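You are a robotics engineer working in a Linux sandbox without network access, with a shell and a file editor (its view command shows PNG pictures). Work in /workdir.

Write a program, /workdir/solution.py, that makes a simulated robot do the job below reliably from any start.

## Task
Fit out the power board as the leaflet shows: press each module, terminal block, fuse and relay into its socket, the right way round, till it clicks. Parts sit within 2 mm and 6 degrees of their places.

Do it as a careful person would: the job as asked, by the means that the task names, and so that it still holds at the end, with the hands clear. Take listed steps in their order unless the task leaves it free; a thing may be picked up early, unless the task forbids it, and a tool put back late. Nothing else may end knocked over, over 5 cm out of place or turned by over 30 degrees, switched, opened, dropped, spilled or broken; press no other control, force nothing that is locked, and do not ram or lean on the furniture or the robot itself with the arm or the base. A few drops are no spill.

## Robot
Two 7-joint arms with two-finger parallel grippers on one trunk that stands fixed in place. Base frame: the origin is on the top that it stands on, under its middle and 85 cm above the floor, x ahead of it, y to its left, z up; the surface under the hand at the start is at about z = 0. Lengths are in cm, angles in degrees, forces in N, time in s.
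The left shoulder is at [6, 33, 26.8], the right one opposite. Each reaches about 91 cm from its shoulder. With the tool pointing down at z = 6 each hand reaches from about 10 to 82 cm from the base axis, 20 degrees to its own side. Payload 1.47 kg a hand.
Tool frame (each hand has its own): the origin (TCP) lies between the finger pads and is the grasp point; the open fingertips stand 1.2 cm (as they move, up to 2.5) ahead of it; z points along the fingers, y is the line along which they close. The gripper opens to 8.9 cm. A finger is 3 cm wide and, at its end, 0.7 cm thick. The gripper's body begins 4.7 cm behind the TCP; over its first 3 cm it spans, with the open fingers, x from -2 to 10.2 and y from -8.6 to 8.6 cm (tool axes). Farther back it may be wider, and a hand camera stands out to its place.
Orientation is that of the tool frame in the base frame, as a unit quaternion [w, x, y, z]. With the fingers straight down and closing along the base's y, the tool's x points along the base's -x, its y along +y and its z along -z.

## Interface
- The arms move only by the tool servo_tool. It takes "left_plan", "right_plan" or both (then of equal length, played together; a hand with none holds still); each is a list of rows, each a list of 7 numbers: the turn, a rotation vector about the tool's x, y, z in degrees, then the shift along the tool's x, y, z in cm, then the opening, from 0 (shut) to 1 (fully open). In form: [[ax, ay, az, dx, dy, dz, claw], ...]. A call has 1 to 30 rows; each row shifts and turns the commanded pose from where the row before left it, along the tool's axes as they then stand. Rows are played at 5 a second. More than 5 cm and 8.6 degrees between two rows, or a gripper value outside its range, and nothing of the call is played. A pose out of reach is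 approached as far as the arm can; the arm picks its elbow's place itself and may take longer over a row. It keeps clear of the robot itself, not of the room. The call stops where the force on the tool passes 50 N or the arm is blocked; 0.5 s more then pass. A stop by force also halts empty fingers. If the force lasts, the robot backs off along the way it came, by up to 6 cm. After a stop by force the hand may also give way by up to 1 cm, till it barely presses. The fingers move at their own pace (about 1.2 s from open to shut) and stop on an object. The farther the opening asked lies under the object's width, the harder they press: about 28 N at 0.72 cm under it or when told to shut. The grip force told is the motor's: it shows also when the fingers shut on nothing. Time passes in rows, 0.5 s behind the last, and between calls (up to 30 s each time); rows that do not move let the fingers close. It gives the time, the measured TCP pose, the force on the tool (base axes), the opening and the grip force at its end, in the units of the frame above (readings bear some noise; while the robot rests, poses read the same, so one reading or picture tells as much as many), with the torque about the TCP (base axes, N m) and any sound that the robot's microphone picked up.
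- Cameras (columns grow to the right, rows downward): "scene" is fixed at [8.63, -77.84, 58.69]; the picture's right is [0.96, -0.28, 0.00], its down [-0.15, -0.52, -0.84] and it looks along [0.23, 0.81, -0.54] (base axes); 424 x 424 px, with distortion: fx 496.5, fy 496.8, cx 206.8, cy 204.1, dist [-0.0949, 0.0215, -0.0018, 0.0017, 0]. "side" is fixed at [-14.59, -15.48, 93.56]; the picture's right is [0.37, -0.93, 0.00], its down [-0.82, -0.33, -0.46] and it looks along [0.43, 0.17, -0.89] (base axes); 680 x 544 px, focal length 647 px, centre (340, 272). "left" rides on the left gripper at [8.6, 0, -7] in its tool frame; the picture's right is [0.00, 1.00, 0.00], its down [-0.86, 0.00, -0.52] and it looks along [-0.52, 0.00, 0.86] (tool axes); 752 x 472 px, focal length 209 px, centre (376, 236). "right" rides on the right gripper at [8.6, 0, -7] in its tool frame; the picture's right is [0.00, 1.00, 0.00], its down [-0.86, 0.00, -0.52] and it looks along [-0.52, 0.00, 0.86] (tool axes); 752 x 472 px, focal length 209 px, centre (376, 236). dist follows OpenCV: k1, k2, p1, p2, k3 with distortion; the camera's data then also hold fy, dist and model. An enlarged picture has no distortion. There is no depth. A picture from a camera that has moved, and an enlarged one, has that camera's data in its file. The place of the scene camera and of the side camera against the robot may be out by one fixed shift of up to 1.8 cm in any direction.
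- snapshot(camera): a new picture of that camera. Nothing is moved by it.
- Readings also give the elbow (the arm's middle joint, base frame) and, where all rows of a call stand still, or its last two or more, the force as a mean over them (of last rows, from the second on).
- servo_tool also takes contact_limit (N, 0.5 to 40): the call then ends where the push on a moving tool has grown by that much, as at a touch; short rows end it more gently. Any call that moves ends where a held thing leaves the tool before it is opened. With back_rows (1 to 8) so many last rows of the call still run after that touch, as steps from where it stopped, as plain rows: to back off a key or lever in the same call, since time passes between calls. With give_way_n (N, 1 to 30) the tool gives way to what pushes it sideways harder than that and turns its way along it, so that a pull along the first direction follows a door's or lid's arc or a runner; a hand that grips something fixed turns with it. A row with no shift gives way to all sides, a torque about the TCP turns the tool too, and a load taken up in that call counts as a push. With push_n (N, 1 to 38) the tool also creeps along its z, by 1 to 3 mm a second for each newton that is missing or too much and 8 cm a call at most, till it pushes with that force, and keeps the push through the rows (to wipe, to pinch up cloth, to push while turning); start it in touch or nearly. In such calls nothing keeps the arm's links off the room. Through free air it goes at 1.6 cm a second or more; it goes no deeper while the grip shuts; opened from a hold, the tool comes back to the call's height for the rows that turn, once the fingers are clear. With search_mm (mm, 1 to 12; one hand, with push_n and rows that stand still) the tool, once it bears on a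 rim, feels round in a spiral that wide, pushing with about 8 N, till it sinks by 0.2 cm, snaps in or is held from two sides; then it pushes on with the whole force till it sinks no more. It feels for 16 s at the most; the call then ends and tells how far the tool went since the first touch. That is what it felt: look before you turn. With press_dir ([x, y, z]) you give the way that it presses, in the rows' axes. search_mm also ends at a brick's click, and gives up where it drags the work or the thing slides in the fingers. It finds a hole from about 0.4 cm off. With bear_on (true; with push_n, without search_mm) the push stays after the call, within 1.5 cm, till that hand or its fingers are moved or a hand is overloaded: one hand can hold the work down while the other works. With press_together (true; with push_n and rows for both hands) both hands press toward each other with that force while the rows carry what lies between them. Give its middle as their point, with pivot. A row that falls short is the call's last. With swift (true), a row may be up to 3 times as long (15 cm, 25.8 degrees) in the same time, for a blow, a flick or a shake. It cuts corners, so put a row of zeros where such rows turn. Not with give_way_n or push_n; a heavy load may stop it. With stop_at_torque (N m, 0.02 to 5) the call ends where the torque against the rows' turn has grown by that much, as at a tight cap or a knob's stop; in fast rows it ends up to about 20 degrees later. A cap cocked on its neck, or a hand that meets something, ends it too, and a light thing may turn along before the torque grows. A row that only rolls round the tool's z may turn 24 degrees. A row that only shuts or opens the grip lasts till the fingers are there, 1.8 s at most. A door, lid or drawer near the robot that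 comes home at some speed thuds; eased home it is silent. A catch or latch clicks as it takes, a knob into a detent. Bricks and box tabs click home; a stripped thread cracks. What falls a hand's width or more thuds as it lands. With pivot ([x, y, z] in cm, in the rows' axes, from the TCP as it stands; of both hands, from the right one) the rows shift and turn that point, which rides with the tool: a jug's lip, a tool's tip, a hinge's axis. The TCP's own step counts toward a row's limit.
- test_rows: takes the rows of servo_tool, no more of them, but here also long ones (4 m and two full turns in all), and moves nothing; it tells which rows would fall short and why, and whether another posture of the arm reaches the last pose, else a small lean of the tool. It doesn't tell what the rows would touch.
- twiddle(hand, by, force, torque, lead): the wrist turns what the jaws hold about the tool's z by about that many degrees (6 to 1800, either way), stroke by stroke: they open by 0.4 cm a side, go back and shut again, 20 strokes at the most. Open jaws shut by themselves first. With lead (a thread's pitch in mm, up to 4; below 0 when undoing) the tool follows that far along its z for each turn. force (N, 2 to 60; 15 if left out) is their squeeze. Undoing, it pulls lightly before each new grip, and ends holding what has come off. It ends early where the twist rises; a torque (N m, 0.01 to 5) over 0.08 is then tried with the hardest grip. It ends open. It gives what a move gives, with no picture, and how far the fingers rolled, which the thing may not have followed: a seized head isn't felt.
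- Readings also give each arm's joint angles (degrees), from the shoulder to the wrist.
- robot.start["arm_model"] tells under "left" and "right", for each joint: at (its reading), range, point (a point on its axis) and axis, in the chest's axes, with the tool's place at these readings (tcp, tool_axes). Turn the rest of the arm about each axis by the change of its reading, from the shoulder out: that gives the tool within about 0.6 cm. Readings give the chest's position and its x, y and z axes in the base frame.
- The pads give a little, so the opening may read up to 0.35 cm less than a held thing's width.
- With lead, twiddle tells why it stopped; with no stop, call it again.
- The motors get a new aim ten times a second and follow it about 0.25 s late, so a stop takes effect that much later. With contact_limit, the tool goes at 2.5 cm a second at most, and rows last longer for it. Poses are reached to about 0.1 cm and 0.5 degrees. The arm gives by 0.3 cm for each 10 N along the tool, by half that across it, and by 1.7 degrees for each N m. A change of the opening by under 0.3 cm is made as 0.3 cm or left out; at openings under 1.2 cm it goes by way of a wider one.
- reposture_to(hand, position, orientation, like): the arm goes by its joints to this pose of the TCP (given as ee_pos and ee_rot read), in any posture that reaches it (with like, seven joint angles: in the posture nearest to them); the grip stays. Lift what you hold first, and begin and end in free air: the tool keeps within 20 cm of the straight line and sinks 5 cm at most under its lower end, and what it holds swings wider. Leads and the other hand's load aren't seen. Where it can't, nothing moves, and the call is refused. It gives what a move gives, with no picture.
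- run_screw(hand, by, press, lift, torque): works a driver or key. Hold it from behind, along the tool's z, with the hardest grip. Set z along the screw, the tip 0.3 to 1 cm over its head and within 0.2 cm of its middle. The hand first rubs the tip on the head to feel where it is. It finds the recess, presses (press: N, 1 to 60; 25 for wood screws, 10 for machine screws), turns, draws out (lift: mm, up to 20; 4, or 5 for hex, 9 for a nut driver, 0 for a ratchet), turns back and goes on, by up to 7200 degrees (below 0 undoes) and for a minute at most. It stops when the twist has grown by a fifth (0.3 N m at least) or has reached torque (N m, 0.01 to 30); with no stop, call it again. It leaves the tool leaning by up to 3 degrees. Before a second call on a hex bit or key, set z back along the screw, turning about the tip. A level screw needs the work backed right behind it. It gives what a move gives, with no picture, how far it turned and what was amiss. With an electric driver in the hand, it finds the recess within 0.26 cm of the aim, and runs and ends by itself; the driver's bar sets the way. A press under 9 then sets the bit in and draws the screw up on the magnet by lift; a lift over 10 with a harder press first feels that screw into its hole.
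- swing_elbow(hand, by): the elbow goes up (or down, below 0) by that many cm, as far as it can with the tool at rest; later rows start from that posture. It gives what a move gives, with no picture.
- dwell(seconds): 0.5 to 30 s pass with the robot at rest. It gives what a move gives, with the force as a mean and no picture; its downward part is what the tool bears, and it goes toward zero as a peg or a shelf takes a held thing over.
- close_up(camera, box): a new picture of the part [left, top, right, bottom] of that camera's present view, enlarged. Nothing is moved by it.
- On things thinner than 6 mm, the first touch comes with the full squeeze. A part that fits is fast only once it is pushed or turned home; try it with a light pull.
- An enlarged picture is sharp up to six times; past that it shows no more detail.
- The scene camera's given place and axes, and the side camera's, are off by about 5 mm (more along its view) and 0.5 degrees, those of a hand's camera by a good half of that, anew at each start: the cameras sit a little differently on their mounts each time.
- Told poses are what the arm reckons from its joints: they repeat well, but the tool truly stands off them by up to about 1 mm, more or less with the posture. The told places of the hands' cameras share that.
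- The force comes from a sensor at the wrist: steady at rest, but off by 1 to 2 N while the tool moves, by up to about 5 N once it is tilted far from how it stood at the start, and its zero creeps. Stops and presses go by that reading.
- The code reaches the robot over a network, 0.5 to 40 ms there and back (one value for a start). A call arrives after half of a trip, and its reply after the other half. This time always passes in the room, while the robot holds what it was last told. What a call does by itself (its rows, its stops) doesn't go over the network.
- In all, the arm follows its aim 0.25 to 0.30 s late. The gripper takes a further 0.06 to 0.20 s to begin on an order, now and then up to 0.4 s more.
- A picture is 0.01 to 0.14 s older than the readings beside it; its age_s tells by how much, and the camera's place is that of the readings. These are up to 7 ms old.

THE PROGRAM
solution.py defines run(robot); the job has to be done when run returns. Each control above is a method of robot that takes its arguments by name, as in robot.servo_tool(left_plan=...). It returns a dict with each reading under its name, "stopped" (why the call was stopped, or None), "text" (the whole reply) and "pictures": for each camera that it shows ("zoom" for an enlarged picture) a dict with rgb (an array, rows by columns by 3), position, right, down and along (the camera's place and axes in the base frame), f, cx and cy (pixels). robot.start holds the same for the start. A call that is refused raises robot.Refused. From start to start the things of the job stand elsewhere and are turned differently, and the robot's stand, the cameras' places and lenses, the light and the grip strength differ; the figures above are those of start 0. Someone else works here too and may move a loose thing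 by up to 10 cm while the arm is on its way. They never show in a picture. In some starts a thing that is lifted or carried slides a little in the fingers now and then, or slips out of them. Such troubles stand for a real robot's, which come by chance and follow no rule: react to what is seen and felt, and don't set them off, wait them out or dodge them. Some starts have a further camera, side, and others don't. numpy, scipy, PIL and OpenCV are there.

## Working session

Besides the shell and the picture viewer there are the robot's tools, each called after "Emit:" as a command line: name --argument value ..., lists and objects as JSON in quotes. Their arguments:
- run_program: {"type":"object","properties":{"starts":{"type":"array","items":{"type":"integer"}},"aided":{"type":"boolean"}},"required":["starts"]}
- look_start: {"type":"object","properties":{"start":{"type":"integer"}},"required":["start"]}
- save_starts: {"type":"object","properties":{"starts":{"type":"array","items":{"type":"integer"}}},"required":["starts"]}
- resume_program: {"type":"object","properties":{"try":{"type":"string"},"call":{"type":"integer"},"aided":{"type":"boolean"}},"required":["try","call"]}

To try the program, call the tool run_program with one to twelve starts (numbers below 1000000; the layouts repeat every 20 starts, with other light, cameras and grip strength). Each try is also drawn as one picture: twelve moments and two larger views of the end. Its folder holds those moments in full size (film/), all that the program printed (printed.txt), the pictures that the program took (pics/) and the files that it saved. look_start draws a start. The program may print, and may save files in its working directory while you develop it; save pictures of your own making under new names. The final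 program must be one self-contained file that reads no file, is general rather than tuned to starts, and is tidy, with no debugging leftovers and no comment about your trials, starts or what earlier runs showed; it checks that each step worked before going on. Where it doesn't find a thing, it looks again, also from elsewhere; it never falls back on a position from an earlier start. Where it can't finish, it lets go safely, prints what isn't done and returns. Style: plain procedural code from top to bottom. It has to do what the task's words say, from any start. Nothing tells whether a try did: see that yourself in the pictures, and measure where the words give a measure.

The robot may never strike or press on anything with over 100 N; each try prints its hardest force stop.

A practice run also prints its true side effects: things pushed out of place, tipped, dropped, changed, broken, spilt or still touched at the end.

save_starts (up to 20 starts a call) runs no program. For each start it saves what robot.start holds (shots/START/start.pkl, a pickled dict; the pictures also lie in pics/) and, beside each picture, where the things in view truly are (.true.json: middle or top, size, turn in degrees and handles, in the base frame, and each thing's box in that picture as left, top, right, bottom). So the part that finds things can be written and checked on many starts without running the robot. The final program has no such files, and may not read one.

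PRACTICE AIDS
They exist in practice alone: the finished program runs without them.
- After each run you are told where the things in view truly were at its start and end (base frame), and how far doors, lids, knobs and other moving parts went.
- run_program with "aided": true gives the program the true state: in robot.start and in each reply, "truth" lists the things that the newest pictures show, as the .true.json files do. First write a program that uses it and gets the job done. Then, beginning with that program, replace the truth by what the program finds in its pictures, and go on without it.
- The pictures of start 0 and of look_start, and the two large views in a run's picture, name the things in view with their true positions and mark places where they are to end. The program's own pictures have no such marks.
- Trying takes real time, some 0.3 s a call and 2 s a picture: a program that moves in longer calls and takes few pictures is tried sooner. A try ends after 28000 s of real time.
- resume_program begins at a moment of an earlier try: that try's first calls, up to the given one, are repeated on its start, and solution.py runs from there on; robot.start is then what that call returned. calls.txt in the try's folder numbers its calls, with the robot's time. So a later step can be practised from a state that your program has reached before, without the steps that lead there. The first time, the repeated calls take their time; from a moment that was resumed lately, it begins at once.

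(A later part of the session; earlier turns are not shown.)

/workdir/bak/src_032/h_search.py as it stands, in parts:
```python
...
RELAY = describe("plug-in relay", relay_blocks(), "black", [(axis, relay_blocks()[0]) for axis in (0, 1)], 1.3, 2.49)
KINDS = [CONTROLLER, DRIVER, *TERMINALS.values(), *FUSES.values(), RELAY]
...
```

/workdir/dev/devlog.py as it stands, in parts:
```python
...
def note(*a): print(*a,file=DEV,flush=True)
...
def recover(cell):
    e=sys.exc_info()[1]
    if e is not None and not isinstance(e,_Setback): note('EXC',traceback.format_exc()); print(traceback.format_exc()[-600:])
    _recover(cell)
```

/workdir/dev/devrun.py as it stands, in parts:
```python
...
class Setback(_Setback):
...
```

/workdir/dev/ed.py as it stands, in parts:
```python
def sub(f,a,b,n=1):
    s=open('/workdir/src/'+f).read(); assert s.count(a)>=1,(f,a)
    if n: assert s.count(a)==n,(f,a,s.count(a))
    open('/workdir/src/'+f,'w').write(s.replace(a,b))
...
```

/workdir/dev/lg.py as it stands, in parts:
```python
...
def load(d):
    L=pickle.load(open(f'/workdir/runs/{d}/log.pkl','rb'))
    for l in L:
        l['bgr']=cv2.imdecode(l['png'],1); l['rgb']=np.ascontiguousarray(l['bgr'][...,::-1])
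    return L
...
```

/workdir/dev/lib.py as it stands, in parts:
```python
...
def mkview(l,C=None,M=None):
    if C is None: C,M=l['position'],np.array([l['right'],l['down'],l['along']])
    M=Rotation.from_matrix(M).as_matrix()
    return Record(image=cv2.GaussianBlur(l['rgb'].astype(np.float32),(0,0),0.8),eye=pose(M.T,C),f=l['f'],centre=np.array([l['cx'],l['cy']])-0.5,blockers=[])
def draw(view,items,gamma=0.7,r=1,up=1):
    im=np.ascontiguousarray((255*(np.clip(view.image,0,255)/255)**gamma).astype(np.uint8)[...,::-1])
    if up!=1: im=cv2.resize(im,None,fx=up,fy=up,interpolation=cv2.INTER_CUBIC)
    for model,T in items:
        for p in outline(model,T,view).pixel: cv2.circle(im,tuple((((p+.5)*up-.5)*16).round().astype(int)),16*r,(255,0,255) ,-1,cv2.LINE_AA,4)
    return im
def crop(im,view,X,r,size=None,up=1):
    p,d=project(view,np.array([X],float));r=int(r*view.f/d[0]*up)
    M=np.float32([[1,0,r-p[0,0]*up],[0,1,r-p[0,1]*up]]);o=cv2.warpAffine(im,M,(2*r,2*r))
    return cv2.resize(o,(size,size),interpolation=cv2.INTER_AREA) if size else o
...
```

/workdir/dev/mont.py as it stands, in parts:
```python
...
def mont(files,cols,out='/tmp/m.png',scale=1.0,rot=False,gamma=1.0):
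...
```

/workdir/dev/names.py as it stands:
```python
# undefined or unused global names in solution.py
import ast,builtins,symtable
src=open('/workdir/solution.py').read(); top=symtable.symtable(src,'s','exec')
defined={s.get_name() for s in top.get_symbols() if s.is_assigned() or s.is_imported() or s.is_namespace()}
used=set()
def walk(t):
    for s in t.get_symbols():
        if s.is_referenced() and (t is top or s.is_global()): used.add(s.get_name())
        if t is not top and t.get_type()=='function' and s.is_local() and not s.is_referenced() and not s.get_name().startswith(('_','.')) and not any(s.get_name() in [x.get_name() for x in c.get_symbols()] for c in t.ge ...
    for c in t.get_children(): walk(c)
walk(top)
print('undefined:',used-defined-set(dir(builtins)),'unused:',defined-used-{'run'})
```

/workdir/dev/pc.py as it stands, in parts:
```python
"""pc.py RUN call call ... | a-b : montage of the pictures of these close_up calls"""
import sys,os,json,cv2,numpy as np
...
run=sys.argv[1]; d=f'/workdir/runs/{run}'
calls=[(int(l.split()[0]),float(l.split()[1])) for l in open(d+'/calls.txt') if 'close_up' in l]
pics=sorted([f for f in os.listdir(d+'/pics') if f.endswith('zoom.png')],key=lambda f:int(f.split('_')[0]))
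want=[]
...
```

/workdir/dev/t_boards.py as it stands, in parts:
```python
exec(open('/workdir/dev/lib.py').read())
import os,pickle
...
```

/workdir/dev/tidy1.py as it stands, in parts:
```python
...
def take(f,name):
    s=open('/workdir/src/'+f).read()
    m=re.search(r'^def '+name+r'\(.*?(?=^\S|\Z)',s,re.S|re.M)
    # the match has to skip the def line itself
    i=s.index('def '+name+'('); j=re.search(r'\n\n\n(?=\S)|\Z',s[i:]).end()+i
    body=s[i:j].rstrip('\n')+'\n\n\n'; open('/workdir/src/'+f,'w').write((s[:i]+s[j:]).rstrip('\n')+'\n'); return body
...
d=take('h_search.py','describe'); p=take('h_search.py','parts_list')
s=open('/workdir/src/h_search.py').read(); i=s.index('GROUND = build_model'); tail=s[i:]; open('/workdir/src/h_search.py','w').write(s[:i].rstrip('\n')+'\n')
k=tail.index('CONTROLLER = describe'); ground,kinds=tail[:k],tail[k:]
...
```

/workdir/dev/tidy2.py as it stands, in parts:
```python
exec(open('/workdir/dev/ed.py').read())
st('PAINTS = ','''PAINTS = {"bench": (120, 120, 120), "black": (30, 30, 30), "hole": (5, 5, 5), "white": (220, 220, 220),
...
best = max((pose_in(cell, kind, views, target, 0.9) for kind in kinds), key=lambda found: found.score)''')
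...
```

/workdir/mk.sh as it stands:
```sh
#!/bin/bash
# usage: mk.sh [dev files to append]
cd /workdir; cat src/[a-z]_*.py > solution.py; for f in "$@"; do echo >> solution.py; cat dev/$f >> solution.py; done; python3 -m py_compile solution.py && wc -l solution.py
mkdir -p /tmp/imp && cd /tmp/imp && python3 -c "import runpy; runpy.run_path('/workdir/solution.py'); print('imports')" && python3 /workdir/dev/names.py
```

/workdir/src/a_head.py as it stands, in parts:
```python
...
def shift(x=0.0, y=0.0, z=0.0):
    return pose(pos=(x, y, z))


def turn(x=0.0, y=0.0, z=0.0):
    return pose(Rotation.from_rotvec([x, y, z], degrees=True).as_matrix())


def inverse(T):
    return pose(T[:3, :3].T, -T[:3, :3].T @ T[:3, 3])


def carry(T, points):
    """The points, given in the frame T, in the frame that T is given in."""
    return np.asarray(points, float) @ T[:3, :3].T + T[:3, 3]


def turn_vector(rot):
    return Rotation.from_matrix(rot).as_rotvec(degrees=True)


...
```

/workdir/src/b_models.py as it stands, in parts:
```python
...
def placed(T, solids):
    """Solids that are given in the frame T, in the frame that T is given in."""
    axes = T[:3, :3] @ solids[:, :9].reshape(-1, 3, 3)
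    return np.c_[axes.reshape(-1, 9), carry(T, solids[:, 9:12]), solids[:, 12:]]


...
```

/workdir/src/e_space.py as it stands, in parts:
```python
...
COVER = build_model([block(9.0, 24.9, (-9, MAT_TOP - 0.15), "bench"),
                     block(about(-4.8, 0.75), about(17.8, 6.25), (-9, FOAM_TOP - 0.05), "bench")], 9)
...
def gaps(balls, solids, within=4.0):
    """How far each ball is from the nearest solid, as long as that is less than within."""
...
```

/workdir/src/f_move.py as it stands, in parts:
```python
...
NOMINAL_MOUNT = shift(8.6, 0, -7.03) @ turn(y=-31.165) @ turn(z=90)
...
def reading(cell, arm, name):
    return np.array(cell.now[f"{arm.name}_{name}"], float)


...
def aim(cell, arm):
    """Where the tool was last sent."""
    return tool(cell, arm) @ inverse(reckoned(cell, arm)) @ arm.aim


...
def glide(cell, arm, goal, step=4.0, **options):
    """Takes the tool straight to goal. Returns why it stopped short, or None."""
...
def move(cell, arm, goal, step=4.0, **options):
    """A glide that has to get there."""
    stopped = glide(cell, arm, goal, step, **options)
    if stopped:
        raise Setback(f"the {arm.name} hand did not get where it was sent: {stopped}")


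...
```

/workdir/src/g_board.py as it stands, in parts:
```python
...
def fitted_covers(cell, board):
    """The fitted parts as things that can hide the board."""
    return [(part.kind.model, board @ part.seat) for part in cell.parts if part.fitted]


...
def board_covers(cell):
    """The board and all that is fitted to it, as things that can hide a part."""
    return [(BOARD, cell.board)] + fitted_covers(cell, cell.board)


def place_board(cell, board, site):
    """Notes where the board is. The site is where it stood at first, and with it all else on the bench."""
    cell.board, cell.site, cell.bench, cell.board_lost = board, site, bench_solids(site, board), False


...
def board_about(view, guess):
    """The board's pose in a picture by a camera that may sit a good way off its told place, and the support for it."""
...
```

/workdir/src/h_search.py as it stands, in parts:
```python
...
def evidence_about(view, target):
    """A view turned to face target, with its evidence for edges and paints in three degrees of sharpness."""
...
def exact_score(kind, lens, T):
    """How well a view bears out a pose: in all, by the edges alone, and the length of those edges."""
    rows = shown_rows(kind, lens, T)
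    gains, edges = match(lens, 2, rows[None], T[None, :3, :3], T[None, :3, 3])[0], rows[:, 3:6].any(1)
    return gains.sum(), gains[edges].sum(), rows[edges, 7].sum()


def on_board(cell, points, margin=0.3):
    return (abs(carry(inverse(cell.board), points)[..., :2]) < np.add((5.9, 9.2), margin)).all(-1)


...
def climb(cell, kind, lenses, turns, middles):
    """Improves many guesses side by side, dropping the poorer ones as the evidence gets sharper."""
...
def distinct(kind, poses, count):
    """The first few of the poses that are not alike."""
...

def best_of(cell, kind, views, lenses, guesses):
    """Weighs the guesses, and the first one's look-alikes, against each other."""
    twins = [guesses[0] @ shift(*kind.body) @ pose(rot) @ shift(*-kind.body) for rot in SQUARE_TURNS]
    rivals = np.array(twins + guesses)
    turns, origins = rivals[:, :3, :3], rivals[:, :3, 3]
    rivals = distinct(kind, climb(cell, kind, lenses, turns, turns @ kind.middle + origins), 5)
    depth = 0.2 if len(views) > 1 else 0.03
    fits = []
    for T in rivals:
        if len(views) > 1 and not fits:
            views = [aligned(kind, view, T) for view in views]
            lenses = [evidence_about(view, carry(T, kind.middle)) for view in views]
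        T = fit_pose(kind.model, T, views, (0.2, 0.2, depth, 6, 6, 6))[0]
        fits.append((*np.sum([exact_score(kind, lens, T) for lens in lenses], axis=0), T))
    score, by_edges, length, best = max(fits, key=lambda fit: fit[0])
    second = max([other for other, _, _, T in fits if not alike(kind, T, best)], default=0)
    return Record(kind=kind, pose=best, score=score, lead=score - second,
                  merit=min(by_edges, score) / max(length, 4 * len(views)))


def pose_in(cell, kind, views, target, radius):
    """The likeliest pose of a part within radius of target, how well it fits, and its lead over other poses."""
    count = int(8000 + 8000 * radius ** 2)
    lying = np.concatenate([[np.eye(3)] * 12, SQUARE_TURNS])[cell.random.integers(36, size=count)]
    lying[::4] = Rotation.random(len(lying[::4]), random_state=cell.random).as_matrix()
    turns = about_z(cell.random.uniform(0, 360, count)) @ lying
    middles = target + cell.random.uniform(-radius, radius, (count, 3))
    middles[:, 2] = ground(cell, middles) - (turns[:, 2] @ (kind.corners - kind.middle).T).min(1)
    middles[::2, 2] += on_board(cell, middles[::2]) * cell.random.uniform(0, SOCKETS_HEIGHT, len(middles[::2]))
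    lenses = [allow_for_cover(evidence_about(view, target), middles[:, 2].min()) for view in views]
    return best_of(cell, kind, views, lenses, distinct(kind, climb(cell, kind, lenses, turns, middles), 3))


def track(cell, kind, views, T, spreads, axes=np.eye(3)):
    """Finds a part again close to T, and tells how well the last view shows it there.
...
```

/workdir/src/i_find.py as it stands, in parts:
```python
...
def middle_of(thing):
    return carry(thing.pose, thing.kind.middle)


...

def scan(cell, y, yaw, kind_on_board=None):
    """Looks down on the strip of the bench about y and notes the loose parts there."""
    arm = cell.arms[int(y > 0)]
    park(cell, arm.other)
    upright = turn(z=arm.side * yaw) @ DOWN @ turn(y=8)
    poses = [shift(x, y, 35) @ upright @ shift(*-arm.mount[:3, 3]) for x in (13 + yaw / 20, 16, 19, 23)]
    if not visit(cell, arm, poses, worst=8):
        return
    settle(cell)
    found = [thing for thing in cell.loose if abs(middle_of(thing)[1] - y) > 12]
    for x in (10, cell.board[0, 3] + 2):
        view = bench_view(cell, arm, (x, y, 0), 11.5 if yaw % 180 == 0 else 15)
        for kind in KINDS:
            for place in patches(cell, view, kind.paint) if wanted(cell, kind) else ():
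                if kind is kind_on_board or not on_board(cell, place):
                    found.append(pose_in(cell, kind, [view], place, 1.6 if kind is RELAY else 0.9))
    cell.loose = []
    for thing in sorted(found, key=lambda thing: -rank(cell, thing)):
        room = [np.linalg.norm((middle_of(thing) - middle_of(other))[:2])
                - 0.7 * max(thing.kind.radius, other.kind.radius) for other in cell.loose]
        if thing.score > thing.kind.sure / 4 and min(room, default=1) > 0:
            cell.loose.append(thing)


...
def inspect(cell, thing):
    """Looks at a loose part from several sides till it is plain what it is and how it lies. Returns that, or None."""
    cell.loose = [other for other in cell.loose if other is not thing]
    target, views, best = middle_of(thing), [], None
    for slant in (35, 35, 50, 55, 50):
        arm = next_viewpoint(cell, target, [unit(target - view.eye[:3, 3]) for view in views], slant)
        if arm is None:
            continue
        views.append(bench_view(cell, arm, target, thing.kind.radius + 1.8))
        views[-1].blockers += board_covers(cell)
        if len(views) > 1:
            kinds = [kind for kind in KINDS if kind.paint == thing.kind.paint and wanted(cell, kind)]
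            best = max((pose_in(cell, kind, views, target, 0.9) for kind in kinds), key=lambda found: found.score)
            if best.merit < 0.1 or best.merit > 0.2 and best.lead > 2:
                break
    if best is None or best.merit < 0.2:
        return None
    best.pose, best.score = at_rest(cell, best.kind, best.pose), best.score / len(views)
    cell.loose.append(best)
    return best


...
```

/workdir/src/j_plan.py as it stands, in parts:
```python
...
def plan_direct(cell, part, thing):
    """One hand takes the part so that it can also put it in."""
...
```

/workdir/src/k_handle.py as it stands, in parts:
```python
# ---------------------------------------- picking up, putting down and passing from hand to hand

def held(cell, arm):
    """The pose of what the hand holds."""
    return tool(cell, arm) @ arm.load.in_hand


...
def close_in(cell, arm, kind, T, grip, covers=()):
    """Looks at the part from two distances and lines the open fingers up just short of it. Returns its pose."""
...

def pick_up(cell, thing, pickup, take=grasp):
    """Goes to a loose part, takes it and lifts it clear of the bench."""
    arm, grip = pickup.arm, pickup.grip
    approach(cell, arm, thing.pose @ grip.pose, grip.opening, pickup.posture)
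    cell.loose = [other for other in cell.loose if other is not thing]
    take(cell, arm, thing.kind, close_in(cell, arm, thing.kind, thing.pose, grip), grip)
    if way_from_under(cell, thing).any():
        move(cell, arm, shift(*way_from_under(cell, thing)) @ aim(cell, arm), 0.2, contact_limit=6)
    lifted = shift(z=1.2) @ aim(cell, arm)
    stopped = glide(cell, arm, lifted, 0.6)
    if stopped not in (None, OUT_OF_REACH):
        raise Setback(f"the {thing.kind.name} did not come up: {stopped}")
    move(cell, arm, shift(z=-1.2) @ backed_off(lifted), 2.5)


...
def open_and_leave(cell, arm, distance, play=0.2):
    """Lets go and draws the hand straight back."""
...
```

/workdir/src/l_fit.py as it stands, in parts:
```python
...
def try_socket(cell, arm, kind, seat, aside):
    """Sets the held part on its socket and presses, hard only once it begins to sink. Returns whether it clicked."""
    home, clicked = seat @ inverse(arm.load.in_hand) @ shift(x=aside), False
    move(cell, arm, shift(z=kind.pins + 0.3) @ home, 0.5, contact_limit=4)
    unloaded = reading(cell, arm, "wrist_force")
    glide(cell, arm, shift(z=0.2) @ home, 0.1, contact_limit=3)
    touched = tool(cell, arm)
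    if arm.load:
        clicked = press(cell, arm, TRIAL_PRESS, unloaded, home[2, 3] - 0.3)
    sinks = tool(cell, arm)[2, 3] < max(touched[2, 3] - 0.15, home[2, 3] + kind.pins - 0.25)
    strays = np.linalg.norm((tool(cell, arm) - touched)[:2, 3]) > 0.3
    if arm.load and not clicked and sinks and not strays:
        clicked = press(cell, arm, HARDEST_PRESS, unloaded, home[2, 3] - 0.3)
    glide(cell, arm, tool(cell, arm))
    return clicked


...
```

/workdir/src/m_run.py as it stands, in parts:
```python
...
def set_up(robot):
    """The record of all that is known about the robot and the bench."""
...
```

View /tmp/m.png

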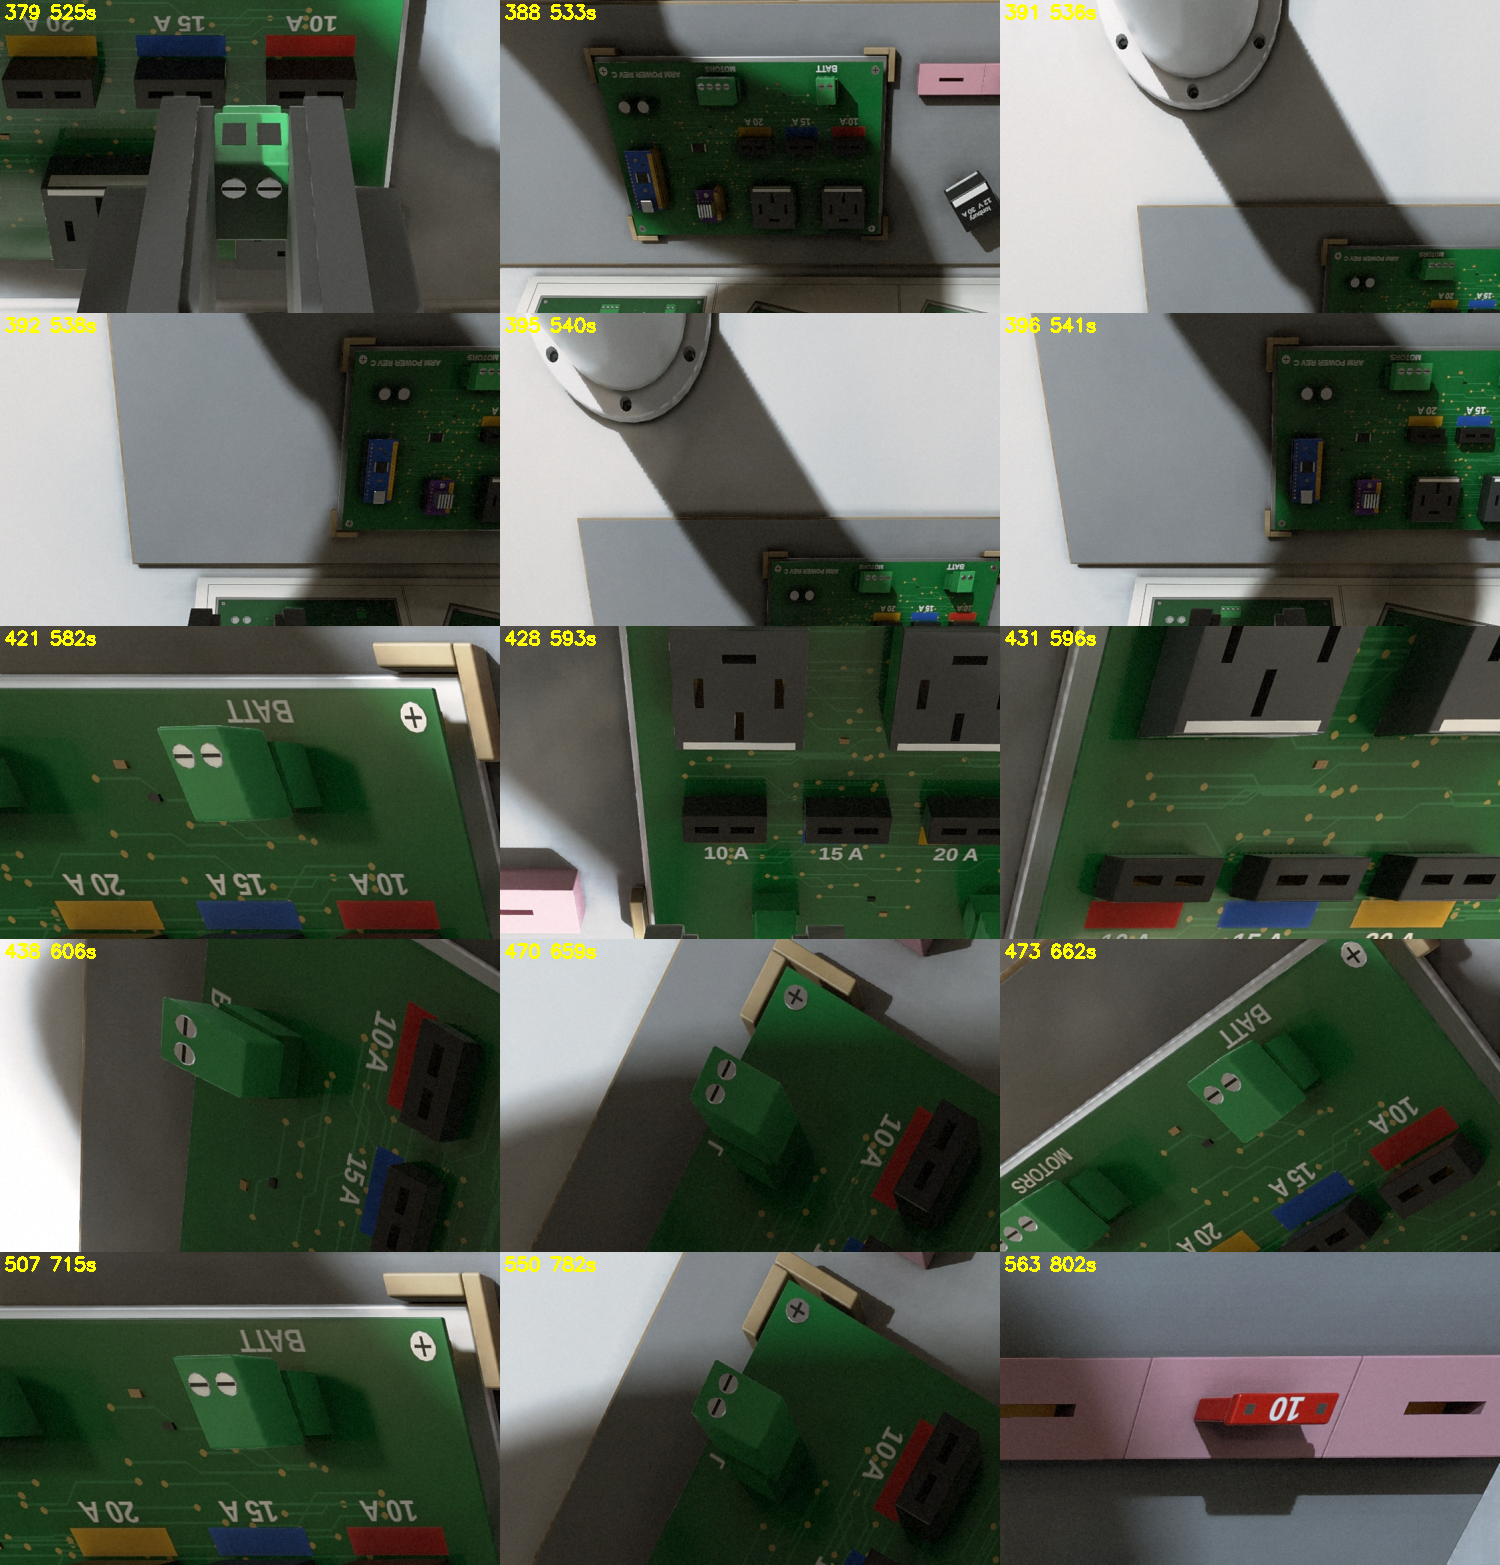

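```bash
cd /workdir
cat dev/lib.py | head -50; grep -n "TERMINAL\|def terminal_blocks" -A14 src/b_models2.py | head -90; grep -n "def fit_pose" -A22 src/c_fit.py
```

```text
import sys,glob
for _f in sorted(glob.glob(__import__('os').environ.get('SRC','/workdir/src')+'/[a-y]_*.py')): exec(compile(open(_f).read(),_f,'exec'))
np.set_printoptions(precision=3,suppress=True,linewidth=200)
def mkview(l,C=None,M=None):
    if C is None: C,M=l['position'],np.array([l['right'],l['down'],l['along']])
    M=Rotation.from_matrix(M).as_matrix()
    return Record(image=cv2.GaussianBlur(l['rgb'].astype(np.float32),(0,0),0.8),eye=pose(M.T,C),f=l['f'],centre=np.array([l['cx'],l['cy']])-0.5,blockers=[])
def draw(view,items,gamma=0.7,r=1,up=1):
    im=np.ascontiguousarray((255*(np.clip(view.image,0,255)/255)**gamma).astype(np.uint8)[...,::-1])
    if up!=1: im=cv2.resize(im,None,fx=up,fy=up,interpolation=cv2.INTER_CUBIC)
    for model,T in items:
        for p in outline(model,T,view).pixel: cv2.circle(im,tuple((((p+.5)*up-.5)*16).round().astype(int)),16*r,(255,0,255) ,-1,cv2.LINE_AA,4)
    return im
def crop(im,view,X,r,size=None,up=1):
    p,d=project(view,np.array([X],float));r=int(r*view.f/d[0]*up)
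    M=np.float32([[1,0,r-p[0,0]*up],[0,1,r-p[0,1]*up]]);o=cv2.warpAffine(im,M,(2*r,2*r))
    return cv2.resize(o,(size,size),interpolation=cv2.INTER_AREA) if size else o
class LazyViews:
    def __init__(s,run):
        import pickle
        s.L=pickle.load(open(f'/workdir/runs/{run}/log.pkl','rb')); s.c={}
    def __len__(s): return len(s.L)
    def __getitem__(s,k):
        if k>=len(s.L): raise IndexError
        k%=len(s.L)
        if k not in s.c:
            if len(s.c)>60: s.c.pop(next(iter(s.c)))
            l=s.L[k]; bgr=cv2.imdecode(l['png'],1)
            s.c[k]=Record(**{**l,'bgr':bgr,'number':k},image=cv2.GaussianBlur(bgr[...,::-1].astype(np.float32),(0,0),0.8)/l['white'].astype(np.float32),blockers=[(hand_shape(round(l['opening'],1)).model,l['tool'])],shadowless=False)
        return s.c[k]
def load2(run): return LazyViews(run)
def show(v,g=.65): return np.ascontiguousarray((255*(v.bgr/255.)**g).astype(np.uint8))
def wires(im,v,solids,col=(0,255,0)):
    for r in solids:
        T=pose(r[:9].reshape(3,3),r[9:12]); h=r[12:15]+r[15]
        c=np.array(list(itertools.product(*zip(-h,h))),float)
        for i in range(8):
            for j in (1,2,4):
                if not i&j:
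                    p,d=project(v,carry(T,np.linspace(c[i],c[i|j],30)))
                    for k in range(29):
                        if min(d[k],d[k+1])>2 and abs(p[k:k+2]).max()<5000: cv2.line(im,tuple(p[k].round().astype(int)),tuple(p[k+1].round().astype(int)),col,1,cv2.LINE_AA)
def load3(run):
    """old logs, recalibrated with the joint-zero model"""
    import pickle,os
    V=load2(run)
    if not hasattr(V[0],'bias'): return V
    cell=set_up(Record(start=pickle.load(open('/workdir/shots/0/start.pkl','rb')))); cell.board=V[-1].board
    for v in V: v.tool=shift(*v.bias)@v.tool
    f=f'/tmp/cal_{run}.pkl'
5:TERMINAL_SEATS = {2: (-4.4, 5.6, 0.8), 4: (-4.4, -1.2, 0.8)}
6-DRIVER_SEAT, CONTROLLER_SEAT = (3.2, -3.0, 0.85), (1.4, -7.2, 0.85)
7-SOCKETS_HEIGHT = 1.3
8-
9-
10-def board_blocks():
11-    """The board with its sockets and the colour marks beside them."""
12-    blocks = [block(5.89, 9.19, (-0.16, 0), "pcb green"),
13-              block(about(-0.6, 0.3), about(-3.4, 0.39), (0, 0.12), "black")]
14-    for x, y, top in RELAY_SEATS:
15-        blocks += [block(about(x, 1.49), about(y, 1.49), (0, top), "black"),
16-                   block((x - 1.458, x - 1.268), about(y, 1.31), (top, top + 0.003), "white"),
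17-                   block((x - 1.5, x - 1.49), about(y, 1.31), (0.76, 1.19), "white")]
18-    for colour, (x, y, top) in FUSE_SEATS.items():
19-        blocks += [block(about(x, 0.445), about(y, 1.09), (0, top - 0.01), "black"),
--
21:    for poles, (x, y, top) in TERMINAL_SEATS.items():
22-        blocks += [block(about(x, 0.57), about(y, 0.254 * poles + 0.17), (0, top), "green"),
23-                   block(about(x, 0.373), about(y, 0.254 * poles - 0.026), (top, top + 0.003), "hole")]
24-    for (x, y, top), length, row in ((DRIVER_SEAT, 1.1, 0.635), (CONTROLLER_SEAT, 1.99, 0.762)):
25-        blocks += [block(about(x, length), about(y + row, 0.21), (0, top), "yellow"),
26-                   block(about(x, length), about(y - row, 0.21), (0, top), "black")]
27-    return blocks
28-
29-
30-def pin_rows(count, row):
31-    """The yellow and the black strip of pins under a module."""
32-    blocks = []
33-    for y, paint in ((row, "yellow"), (-row, "black")):
34-        blocks.append(block(0.127 * count, about(y, 0.125), (0, 0.25), paint))
35-        blocks += [block(about(0.254 * (k - (count - 1) / 2), 0.032), about(y, 0.032), (-0.6, 0), "gold")
--
52:def terminal_blocks(poles):
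53-    half = 0.254 * poles
54-    blocks = [block(0.75, half + 0.06, (0, 1.2), "green", 0.05), block(0.355, half - 0.045, (-0.69, 0), "green"),
55-              block(0.275, half - 0.125, (-0.8, -0.69), "green")]
56-    for y in 0.508 * np.arange(poles) + 0.254 - half:
57-        blocks += [block((-0.753, -0.75), about(y, 0.17), (0.3, 0.8), "black"),
58-                   block(about(-0.3, 0.17), about(y, 0.17), (1.2, 1.21), "metal", edges=False),
59-                   block(about(-0.3, 0.035), about(y, 0.16), (1.21, 1.215), "black")]
60-    return blocks
61-
62-
63-def fuse_blocks(colour):
64-    blocks = [block(0.2, 0.915, (0, 1.04), colour, 0.03), block(0.253, 0.948, (1.04, 1.235), colour, 0.03),
65-              block(0.16, 0.28, (1.235, 1.238), "print", edges=False)]
66-    for side in (1, -1):
--
109:TERMINALS = {poles: describe(f"{size} terminal block", terminal_blocks(poles), "green",
110-                             [(axis, terminal_blocks(poles)[0]) for axis in (0, 1)], cut=0.6, top=1.21)
111-             for poles, size in ((4, "large"), (2, "small"))}
112-FUSES = {colour: describe(f"{colour} blade fuse", fuse_blocks(colour), colour,
113-                          [(0, block(0.25, 0.93, (0, 1.235))), (1, block(0.22, 0.93, (0, 1.235)))], cut=0.78, top=1.235)
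114-         for colour in FUSE_SEATS}
115-RELAY = describe("plug-in relay", relay_blocks(), "black",
116-                 [(axis, relay_blocks()[0]) for axis in (0, 1)], cut=1.3, top=2.49)
117:KINDS = [CONTROLLER, DRIVER, *TERMINALS.values(), *FUSES.values(), RELAY]
118-
119-
120-def parts_list():
121-    """What goes where, in the leaflet's order."""
122-    places = [(CONTROLLER, CONTROLLER_SEAT), (DRIVER, DRIVER_SEAT)]
123:    places += [(TERMINALS[poles], TERMINAL_SEATS[poles]) for poles in TERMINALS]
124-    places += [(FUSES[colour], seat) for colour, seat in FUSE_SEATS.items()] + [(RELAY, seat) for seat in RELAY_SEATS]
125-    return [Record(kind=kind, seat=shift(*seat), fitted=False, shifted=False) for kind, seat in places]
126-
127-
150:def fit_pose(model, T, views, spread, windows=(0.12, 0.08, 0.05, 0.03, 0.015), frame=None, prior=None):
151-    """The pose near T that lays the model on the views, and the share of its edges that they confirm."""
152-    frame = shift(*T[:3, 3]) if frame is None else frame
153-    terms = [(model, view, lambda x: nudged(T, x, frame)) for view in views]
154-    x, support = fit_edges(terms, np.zeros(6), spread, windows, prior)
155-    return nudged(T, x, frame), support
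156-
157-
```

```bash
cd /workdir && cat > dev/plain.py <<'E'
"""views from a run without a dev log, with the camera put right by the board in the picture"""
exec(open('/workdir/dev/lib.py').read())
import os,json,pickle
def plain_cell(board,done):
    cell=set_up(Record(start=pickle.load(open('/workdir/shots/0/start.pkl','rb')))); place_board(cell,board,board)
    for p in cell.parts[:done]: p.fitted=True
    return cell
def plain_view(cell,run,call,fix=True,extra=[]):
    d=f'/workdir/runs/{run}'
    calls=[int(l.split()[0]) for l in open(d+'/calls.txt') if 'close_up' in l]
    pics=sorted([f for f in os.listdir(d+'/pics') if f.endswith('zoom.png')],key=lambda f:int(f.split('_')[0]))
    f=pics[calls.index(call)]; l=json.load(open(f'{d}/pics/{f[:-4]}.json')); l['rgb']=cv2.imread(f'{d}/pics/{f}')[...,::-1]
    v=mkview(l); v.shadowless=False; v.tool=v.eye@inverse(NOMINAL_MOUNT); v.blockers=fitted_covers(cell,cell.board)+extra
    if fix:
        B,s=board_about(v,cell.board); v.eye=cell.board@inverse(B)@v.eye; v.support=s
    v.blockers=[(COVER,cell.site)]+board_covers(cell)
    return v
E
cat > /tmp/t1.py <<'E'
exec(open('/workdir/dev/plain.py').read())
cell=plain_cell(shift(27.85,-13.05,2.08)@turn(z=0),3)
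part=cell.parts[3]; kind=part.kind; seat=cell.board@part.seat
V={c:plain_view(cell,'037_start202',c,extra=[(kind.model,seat@shift(z=.3))]) for c in (421,424,438,441,470,473,476,507,510,550,553)}
ims=[]
for c,v in V.items():
    fits=[track(cell,kind,[v],seat@shift(z=h),[(0.02,0.02,0.15,2,2,1)],cell.board[:3,:3]) for h in (0,.7*kind.pins)]
    lens=evidence_about(v,carry(seat,kind.middle))
    T,m=max(fits,key=lambda f:exact_score(kind,lens,f[0])[0])
    print(c,'sup %.2f'%v.support,'merit %.2f'%m,(inverse(seat)@T)[:3,3],np.round(exact_score(kind,lens,T),1))
    ims.append(crop(draw(v,[(kind.model,T)]),v,carry(seat,kind.middle),2.2,300))
for pair in ((421,424),(438,441),(470,473),(470,473,476),(507,510),(550,553)):
    r=pose_in(cell,kind,[V[c] for c in pair],carry(seat@shift(z=kind.pins),kind.middle),0.9)
    o=inverse(seat)@r.pose; print(pair,'score %.1f merit %.2f lead %.1f'%(r.score,r.merit,r.lead),o[:3,3],turn_vector(o[:3,:3]).round())
sys.path.insert(0,'/workdir/dev'); from mont import mont; mont(ims,4)
E
export OMP_NUM_THREADS=1 OPENBLAS_NUM_THREADS=1; time python3 /tmp/t1.py
```

```text
421 sup 0.66 merit 0.33 [-0.008  0.008  0.113] [5.  1.8 5.6]
424 sup 0.79 merit 0.31 [-0.025  0.008  0.057] [5.  1.8 5.7]
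438 sup 0.67 merit 0.34 [-0.028 -0.006  0.049] [5.  1.9 5.7]
441 sup 0.76 merit 0.28 [ 0.002 -0.018  0.031] [5.2 2.  7.3]
470 sup 0.73 merit 0.30 [ 0.011 -0.009  0.131] [4.8 1.6 5.6]
473 sup 0.65 merit 0.27 [-0.007  0.016  0.121] [4.6 1.5 5.6]
476 sup 0.67 merit 0.20 [-0.006  0.014  0.113] [4.2 1.  5.1]
507 sup 0.65 merit 0.29 [-0.002  0.02   0.146] [4.8 1.8 5.6]
510 sup 0.76 merit 0.31 [-0.026  0.008  0.054] [5.  1.7 5.6]
550 sup 0.74 merit 0.31 [ 0.011 -0.005  0.13 ] [4.8 1.7 5.6]
553 sup 0.66 merit 0.26 [-0.004 -0.022  0.039] [4.6 1.4 5.6]
(421, 424) score 6.4 merit -0.04 lead 0.1 [ 0.035 -0.369 -0.029] [123.  -4. 124.]
(438, 441) score 10.2 merit 0.30 lead 2.4 [ 0.005 -0.026  0.018] [1. 1. 1.]
(470, 473) score 6.1 merit -0.08 lead 0.3 [ 0.544 -0.23   0.176] [ 27. -67. -61.]
(470, 473, 476) score 8.9 merit -0.12 lead 0.3 [ 0.74  -0.016  0.288] [ 56. -67. -58.]
(507, 510) score 6.4 merit -0.07 lead 0.2 [ 0.492 -0.035  0.017] [ 60. -76. -73.]
(550, 553) score 9.5 merit 0.28 lead 1.8 [ 0.057 -0.004  0.084] [ 0. -2.  1.]
real	0m7.592s
user	0m7.371s
sys	0m0.233s
```

View /tmp/m.png

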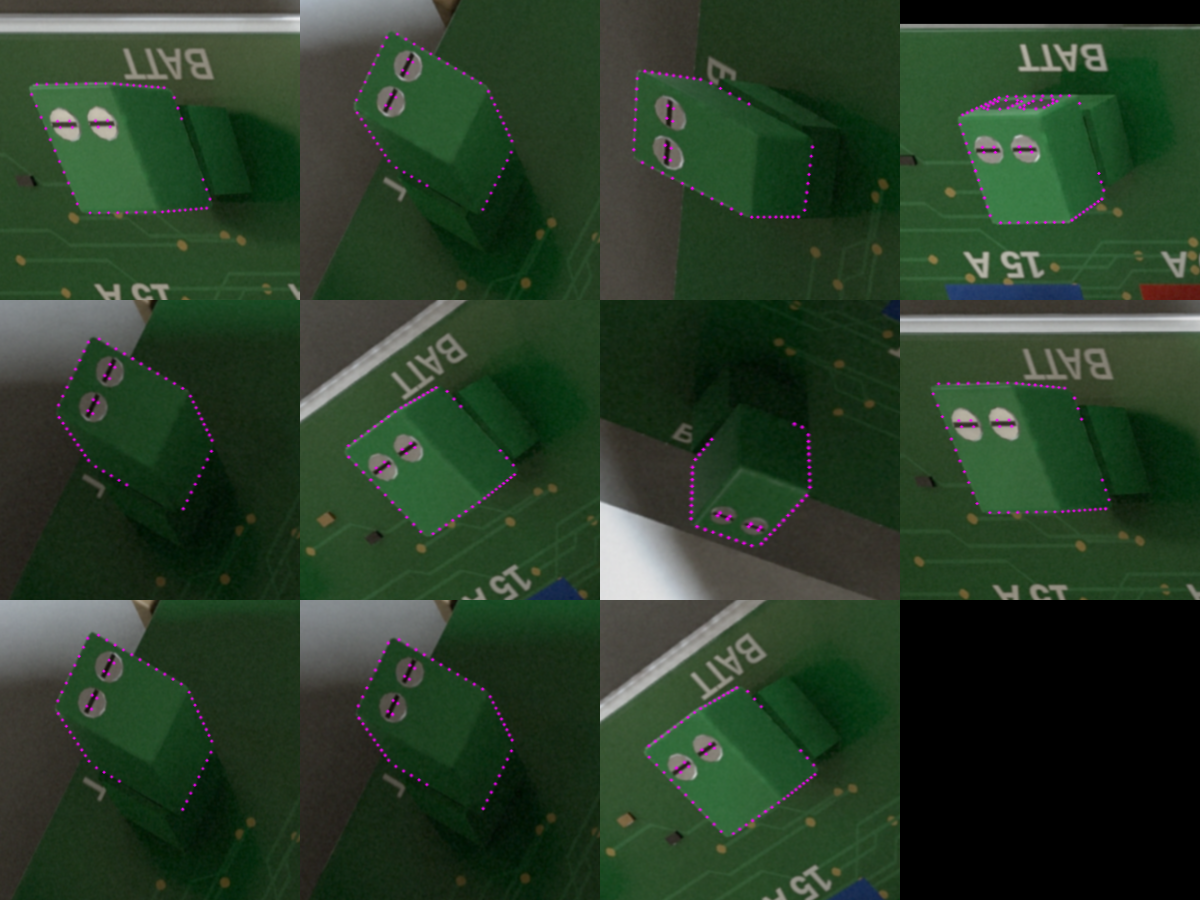

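```bash
cd /workdir && python3 - <<'E'
exec(open('/workdir/dev/ed.py').read())
sub('src/h_search.py','''def best_of(cell, kind, views, lenses, guesses):
    """Weighs the guesses, and the first one's look-alikes, against each other."""''','''def in_own_socket(cell, kind, target):
    """The poses of a part that has fallen into a free socket of its kind at target; it hardly stands out there."""
    seats = [cell.board @ part.seat for part in cell.parts if part.kind is kind and not part.fitted]
    return [seat @ shift(z=height) for seat in seats for height in np.arange(0.05, kind.pins, 0.2)
            if np.linalg.norm((seat[:3, 3] - target)[:2]) < 1.8]


def best_of(cell, kind, views, lenses, guesses, target):
    """Weighs the guesses, and the first one's look-alikes, against each other."""''')
sub('src/h_search.py','''    for T in rivals:
        if len(views) > 1 and not fits:''','''    for T in rivals + in_own_socket(cell, kind, target):
        if len(views) > 1 and not fits:''')
sub('src/h_search.py','''distinct(kind, climb(cell, kind, lenses, turns, middles), 3))''','''distinct(kind, climb(cell, kind, lenses, turns, middles), 3), target)''')
sub('src/i_find.py','''def scan(cell, y, yaw, kind_on_board=None):''','''def fitted_already(cell, thing):
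    """Whether what seems to be a loose part is one that sits in its socket."""
    body = np.array([[*carry(thing.pose, thing.kind.body), 0]])
    return any(gaps(body, placed(cell.board @ part.seat, part.kind.solids))[0] < 0.1
               for part in cell.parts if part.fitted)


def scan(cell, y, yaw, kind_on_board=None):''')
sub('src/i_find.py','''    for x in (10, cell.board[0, 3] + 2):
''','''    beside_leaflet = abs(y - cell.board[1, 3]) > 15
    for x in [10, cell.board[0, 3] + 2] + [cell.board[0, 3] + 15] * int(beside_leaflet):
''')
sub('src/i_find.py','''        if thing.score > thing.kind.sure / 4 and min(room, default=1) > 0:''','''        if thing.score > thing.kind.sure / 4 and min(room, default=1) > 0 and not fitted_already(cell, thing):''')
sub('src/i_find.py','''    if best is None or best.merit < 0.2:''','''    if best is None or best.merit < 0.2 or fitted_already(cell, best):''')
sub('src/k_handle.py','''def pick_up(cell, thing, pickup, take=grasp):''','''def try_weight(cell, arm, unloaded):
    """Lifts the held part by a little, and lets it be if the board comes along."""
    down, kind = aim(cell, arm), arm.load.kind
    move(cell, arm, shift(z=0.45) @ down, 0.15)
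    if (unloaded - reading(cell, arm, "wrist_force"))[2] > HEAVIER_THAN_A_PART:
        glide(cell, arm, down, 0.15)
        arm.load and open_and_leave(cell, arm, 3)
        raise Setback(f"the {kind.name} does not come free of the board")


def pick_up(cell, thing, pickup, take=grasp):''')
sub('src/k_handle.py','''        arm.load and open_and_leave(cell, arm, 3)
''','''        if arm.load:
            open_and_leave(cell, arm, 3)
''')
sub('src/k_handle.py','''    take(cell, arm, thing.kind, close_in(cell, arm, thing.kind, thing.pose, grip), grip)
''','''    T = close_in(cell, arm, thing.kind, thing.pose, grip)
    unloaded = reading(cell, arm, "wrist_force")
    take(cell, arm, thing.kind, T, grip)
''')
sub('src/k_handle.py','''    lifted = shift(z=1.2) @ aim(cell, arm)
''','''    lifted = shift(z=1.2) @ aim(cell, arm)
    if on_board(cell, middle_of(thing), 1.5):
        try_weight(cell, arm, unloaded)
''')
sub('src/k_handle.py','''hand to hand

def held''','''hand to hand

HEAVIER_THAN_A_PART = 1.4


def held''')
E
grep -n "best_of" src/*.py dev/*.py | cut -c1-120; export OMP_NUM_THREADS=1 OPENBLAS_NUM_THREADS=1; python3 /tmp/t1.py | tail -6
cat > /tmp/t2.py <<'E'
exec(open('/workdir/dev/plain.py').read())
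cell=plain_cell(shift(27.85,-3.05,2.08),8)
V={c:plain_view(cell,'037_start207',c) for c in (754,757,760)}
print([round(v.support,2) for v in V.values()], cell.parts[7].seat[:3,3])
for t in ((31,3.6,4),(31,2,4),(30,4.5,3)):
  for pair in ((754,757),(754,757,760)):
    r=pose_in(cell,RELAY,[V[c] for c in pair],np.array(t,float),0.9)
    print(pair,'score %.1f merit %.2f lead %.1f'%(r.score,r.merit,r.lead),middle_of(r),fitted_already(cell,r))
for k in KINDS: print(k.name,k.body,k.pins,gaps(np.array([[*k.body,0]]),k.solids))
E
python3 /tmp/t2.py
```

```text
src/h_search.py:184:def best_of(cell, kind, views, lenses, guesses):
src/h_search.py:214:    return best_of(cell, kind, views, lenses, distinct(kind, climb(cell, kind, lenses, turns, middle
dev/tidy1.py:20:before('h_search.py','pose_in',take('h_search.py','best_of'))
(421, 424) score 6.4 merit -0.04 lead 0.1 [ 0.035 -0.369 -0.029] [123.  -4. 124.]
(438, 441) score 10.2 merit 0.30 lead 2.4 [ 0.005 -0.026  0.018] [1. 1. 1.]
(470, 473) score 6.1 merit -0.08 lead 0.3 [ 0.544 -0.23   0.176] [ 27. -67. -61.]
(470, 473, 476) score 8.9 merit -0.12 lead 0.3 [ 0.74  -0.016  0.288] [ 56. -67. -58.]
(507, 510) score 6.4 merit -0.07 lead 0.2 [ 0.492 -0.035  0.017] [ 60. -76. -73.]
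(550, 553) score 9.5 merit 0.28 lead 1.8 [ 0.057 -0.004  0.084] [ 0. -2.  1.]
[np.float64(0.68), np.float64(0.49), np.float64(0.56)] [3.4 6.6 1.3]Traceback (most recent call last):
  File "<stdin>", line 2, in <module>
  File "<string>", line 2, in sub
FileNotFoundError: [Errno 2] No such file or directory: '/workdir/src/src/h_search.py'
Traceback (most recent call last):
  File "/tmp/t2.py", line 8, in <module>
    print(pair,'score %.1f merit %.2f lead %.1f'%(r.score,r.merit,r.lead),middle_of(r),fitted_already(cell,r))
                                                                                       ^^^^^^^^^^^^^^
NameError: name 'fitted_already' is not defined
```

```bash
cd /workdir && python3 - <<'E'
exec(open('/workdir/dev/ed.py').read())
sub('h_search.py','''def best_of(cell, kind, views, lenses, guesses):
    """Weighs the guesses, and the first one's look-alikes, against each other."""''','''def in_own_socket(cell, kind, target):
    """The poses of a part that has fallen into a free socket of its kind at target; it hardly stands out there."""
    seats = [cell.board @ part.seat for part in cell.parts if part.kind is kind and not part.fitted]
    return [seat @ shift(z=height) for seat in seats for height in np.arange(0.05, kind.pins, 0.2)
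            if np.linalg.norm((seat[:3, 3] - target)[:2]) < 1.8]


def best_of(cell, kind, views, lenses, guesses, target):
    """Weighs the guesses, and the first one's look-alikes, against each other."""''')
sub('h_search.py','''    for T in rivals:
        if len(views) > 1 and not fits:''','''    for T in rivals + in_own_socket(cell, kind, target):
        if len(views) > 1 and not fits:''')
sub('h_search.py','''distinct(kind, climb(cell, kind, lenses, turns, middles), 3))''','''distinct(kind, climb(cell, kind, lenses, turns, middles), 3), target)''')
sub('i_find.py','''def scan(cell, y, yaw, kind_on_board=None):''','''def fitted_already(cell, thing):
    """Whether what seems to be a loose part is one that sits in its socket."""
    body = np.array([[*carry(thing.pose, thing.kind.body), 0]])
    return any(gaps(body, placed(cell.board @ part.seat, part.kind.solids))[0] < 0.1
               for part in cell.parts if part.fitted)


def scan(cell, y, yaw, kind_on_board=None):''')
sub('i_find.py','''    for x in (10, cell.board[0, 3] + 2):
''','''    beside_leaflet = abs(y - cell.board[1, 3]) > 15
    for x in [10, cell.board[0, 3] + 2] + [cell.board[0, 3] + 15] * int(beside_leaflet):
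''')
sub('i_find.py','''        if thing.score > thing.kind.sure / 4 and min(room, default=1) > 0:''','''        if thing.score > thing.kind.sure / 4 and min(room, default=1) > 0 and not fitted_already(cell, thing):''')
sub('i_find.py','''    if best is None or best.merit < 0.2:''','''    if best is None or best.merit < 0.2 or fitted_already(cell, best):''')
sub('k_handle.py','''def pick_up(cell, thing, pickup, take=grasp):''','''def try_weight(cell, arm, unloaded):
    """Lifts the held part by a little, and lets it be if the board comes along."""
    down, kind = aim(cell, arm), arm.load.kind
    move(cell, arm, shift(z=0.45) @ down, 0.15)
    if (unloaded - reading(cell, arm, "wrist_force"))[2] > HEAVIER_THAN_A_PART:
        glide(cell, arm, down, 0.15)
        if arm.load:
            open_and_leave(cell, arm, 3)
        raise Setback(f"the {kind.name} does not come free of the board")


def pick_up(cell, thing, pickup, take=grasp):''')
sub('k_handle.py','''    take(cell, arm, thing.kind, close_in(cell, arm, thing.kind, thing.pose, grip), grip)
''','''    T = close_in(cell, arm, thing.kind, thing.pose, grip)
    unloaded = reading(cell, arm, "wrist_force")
    take(cell, arm, thing.kind, T, grip)
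''')
sub('k_handle.py','''    lifted = shift(z=1.2) @ aim(cell, arm)
''','''    lifted = shift(z=1.2) @ aim(cell, arm)
    if on_board(cell, middle_of(thing), 1.5):
        try_weight(cell, arm, unloaded)
''')
sub('k_handle.py','''hand to hand

def held''','''hand to hand

HEAVIER_THAN_A_PART = 1.4


def held''')
E
export OMP_NUM_THREADS=1 OPENBLAS_NUM_THREADS=1; python3 /tmp/t1.py | tail -6; python3 /tmp/t2.py
```

```text
(421, 424) score 8.7 merit 0.22 lead 2.2 [-0.03  -0.011  0.113] [1. 3. 2.]
(438, 441) score 10.2 merit 0.30 lead 2.4 [ 0.005 -0.026  0.018] [1. 1. 1.]
(470, 473) score 8.8 merit 0.22 lead 2.6 [0.015 0.006 0.127] [ 0. -0.  1.]
(470, 473, 476) score 13.0 merit 0.22 lead 4.1 [-0.007  0.01   0.099] [0. 0. 1.]
(507, 510) score 9.2 merit 0.26 lead 2.8 [-0.021  0.001  0.11 ] [0. 2. 1.]
(550, 553) score 9.5 merit 0.28 lead 1.8 [ 0.057 -0.004  0.084] [ 0. -2.  1.]
[np.float64(0.68), np.float64(0.49), np.float64(0.56)] [3.4 6.6 1.3]
(754, 757) score 14.3 merit 0.45 lead 9.4 [31.242  3.534  4.076] True
(754, 757, 760) score 12.8 merit 0.28 lead 5.5 [31.254  3.626  4.019] True
(754, 757) score 14.5 merit 0.38 lead 11.3 [31.256  3.559  4.06 ] True
(754, 757, 760) score 27.2 merit 0.41 lead 18.8 [31.255  3.547  4.08 ] True
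(754, 757) score 10.9 merit 0.31 lead 7.3 [31.253  3.606  4.052] True
(754, 757, 760) score 23.9 merit 0.40 lead 13.6 [31.28   3.535  4.092] True
controller module [0.   0.   0.33] 0.6 [-0.08]
driver module [0.   0.   0.33] 0.6 [-0.08]
large terminal block [0.  0.  0.6] 0.8 [-0.6]
small terminal block [0.  0.  0.6] 0.8 [-0.568]
red blade fuse [0.   0.   0.52] 0.65 [-0.2]
blue blade fuse [0.   0.   0.52] 0.65 [-0.2]
yellow blade fuse [0.   0.   0.52] 0.65 [-0.2]
plug-in relay [0.    0.    1.245] 1.1 [-1.245]
```

```bash
cd /workdir && cat > dev/x_pull.py <<'E'
# dev only: at the end, try to lift parts that are fitted, to test try_weight
_withdraw=withdraw
def withdraw(cell):
    for k in (7,5,0):
        part=cell.parts[k]
        if not part.fitted: continue
        part.fitted=False; cell.failed=[]; note('===== PULL',part.kind.name)
        try:
            thing=Record(kind=part.kind,pose=cell.board@part.seat,score=9); cell.loose=[thing]
            plan=plan_direct(cell,part,thing); pick_up(cell,thing,plan); note('CAME UP')
        except Exception as e:
            print('pull:',e); recover(cell)
        part.fitted=True
    _withdraw(cell)
E
./mk.sh devlog.py devrun.py x_pull.py | grep -v "unused local"
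```

```text
2526 solution.py
imports
undefined: set() unused: {'terminal_blocks', 'fuse_blocks', 'edge_colour', 'inner'}
```

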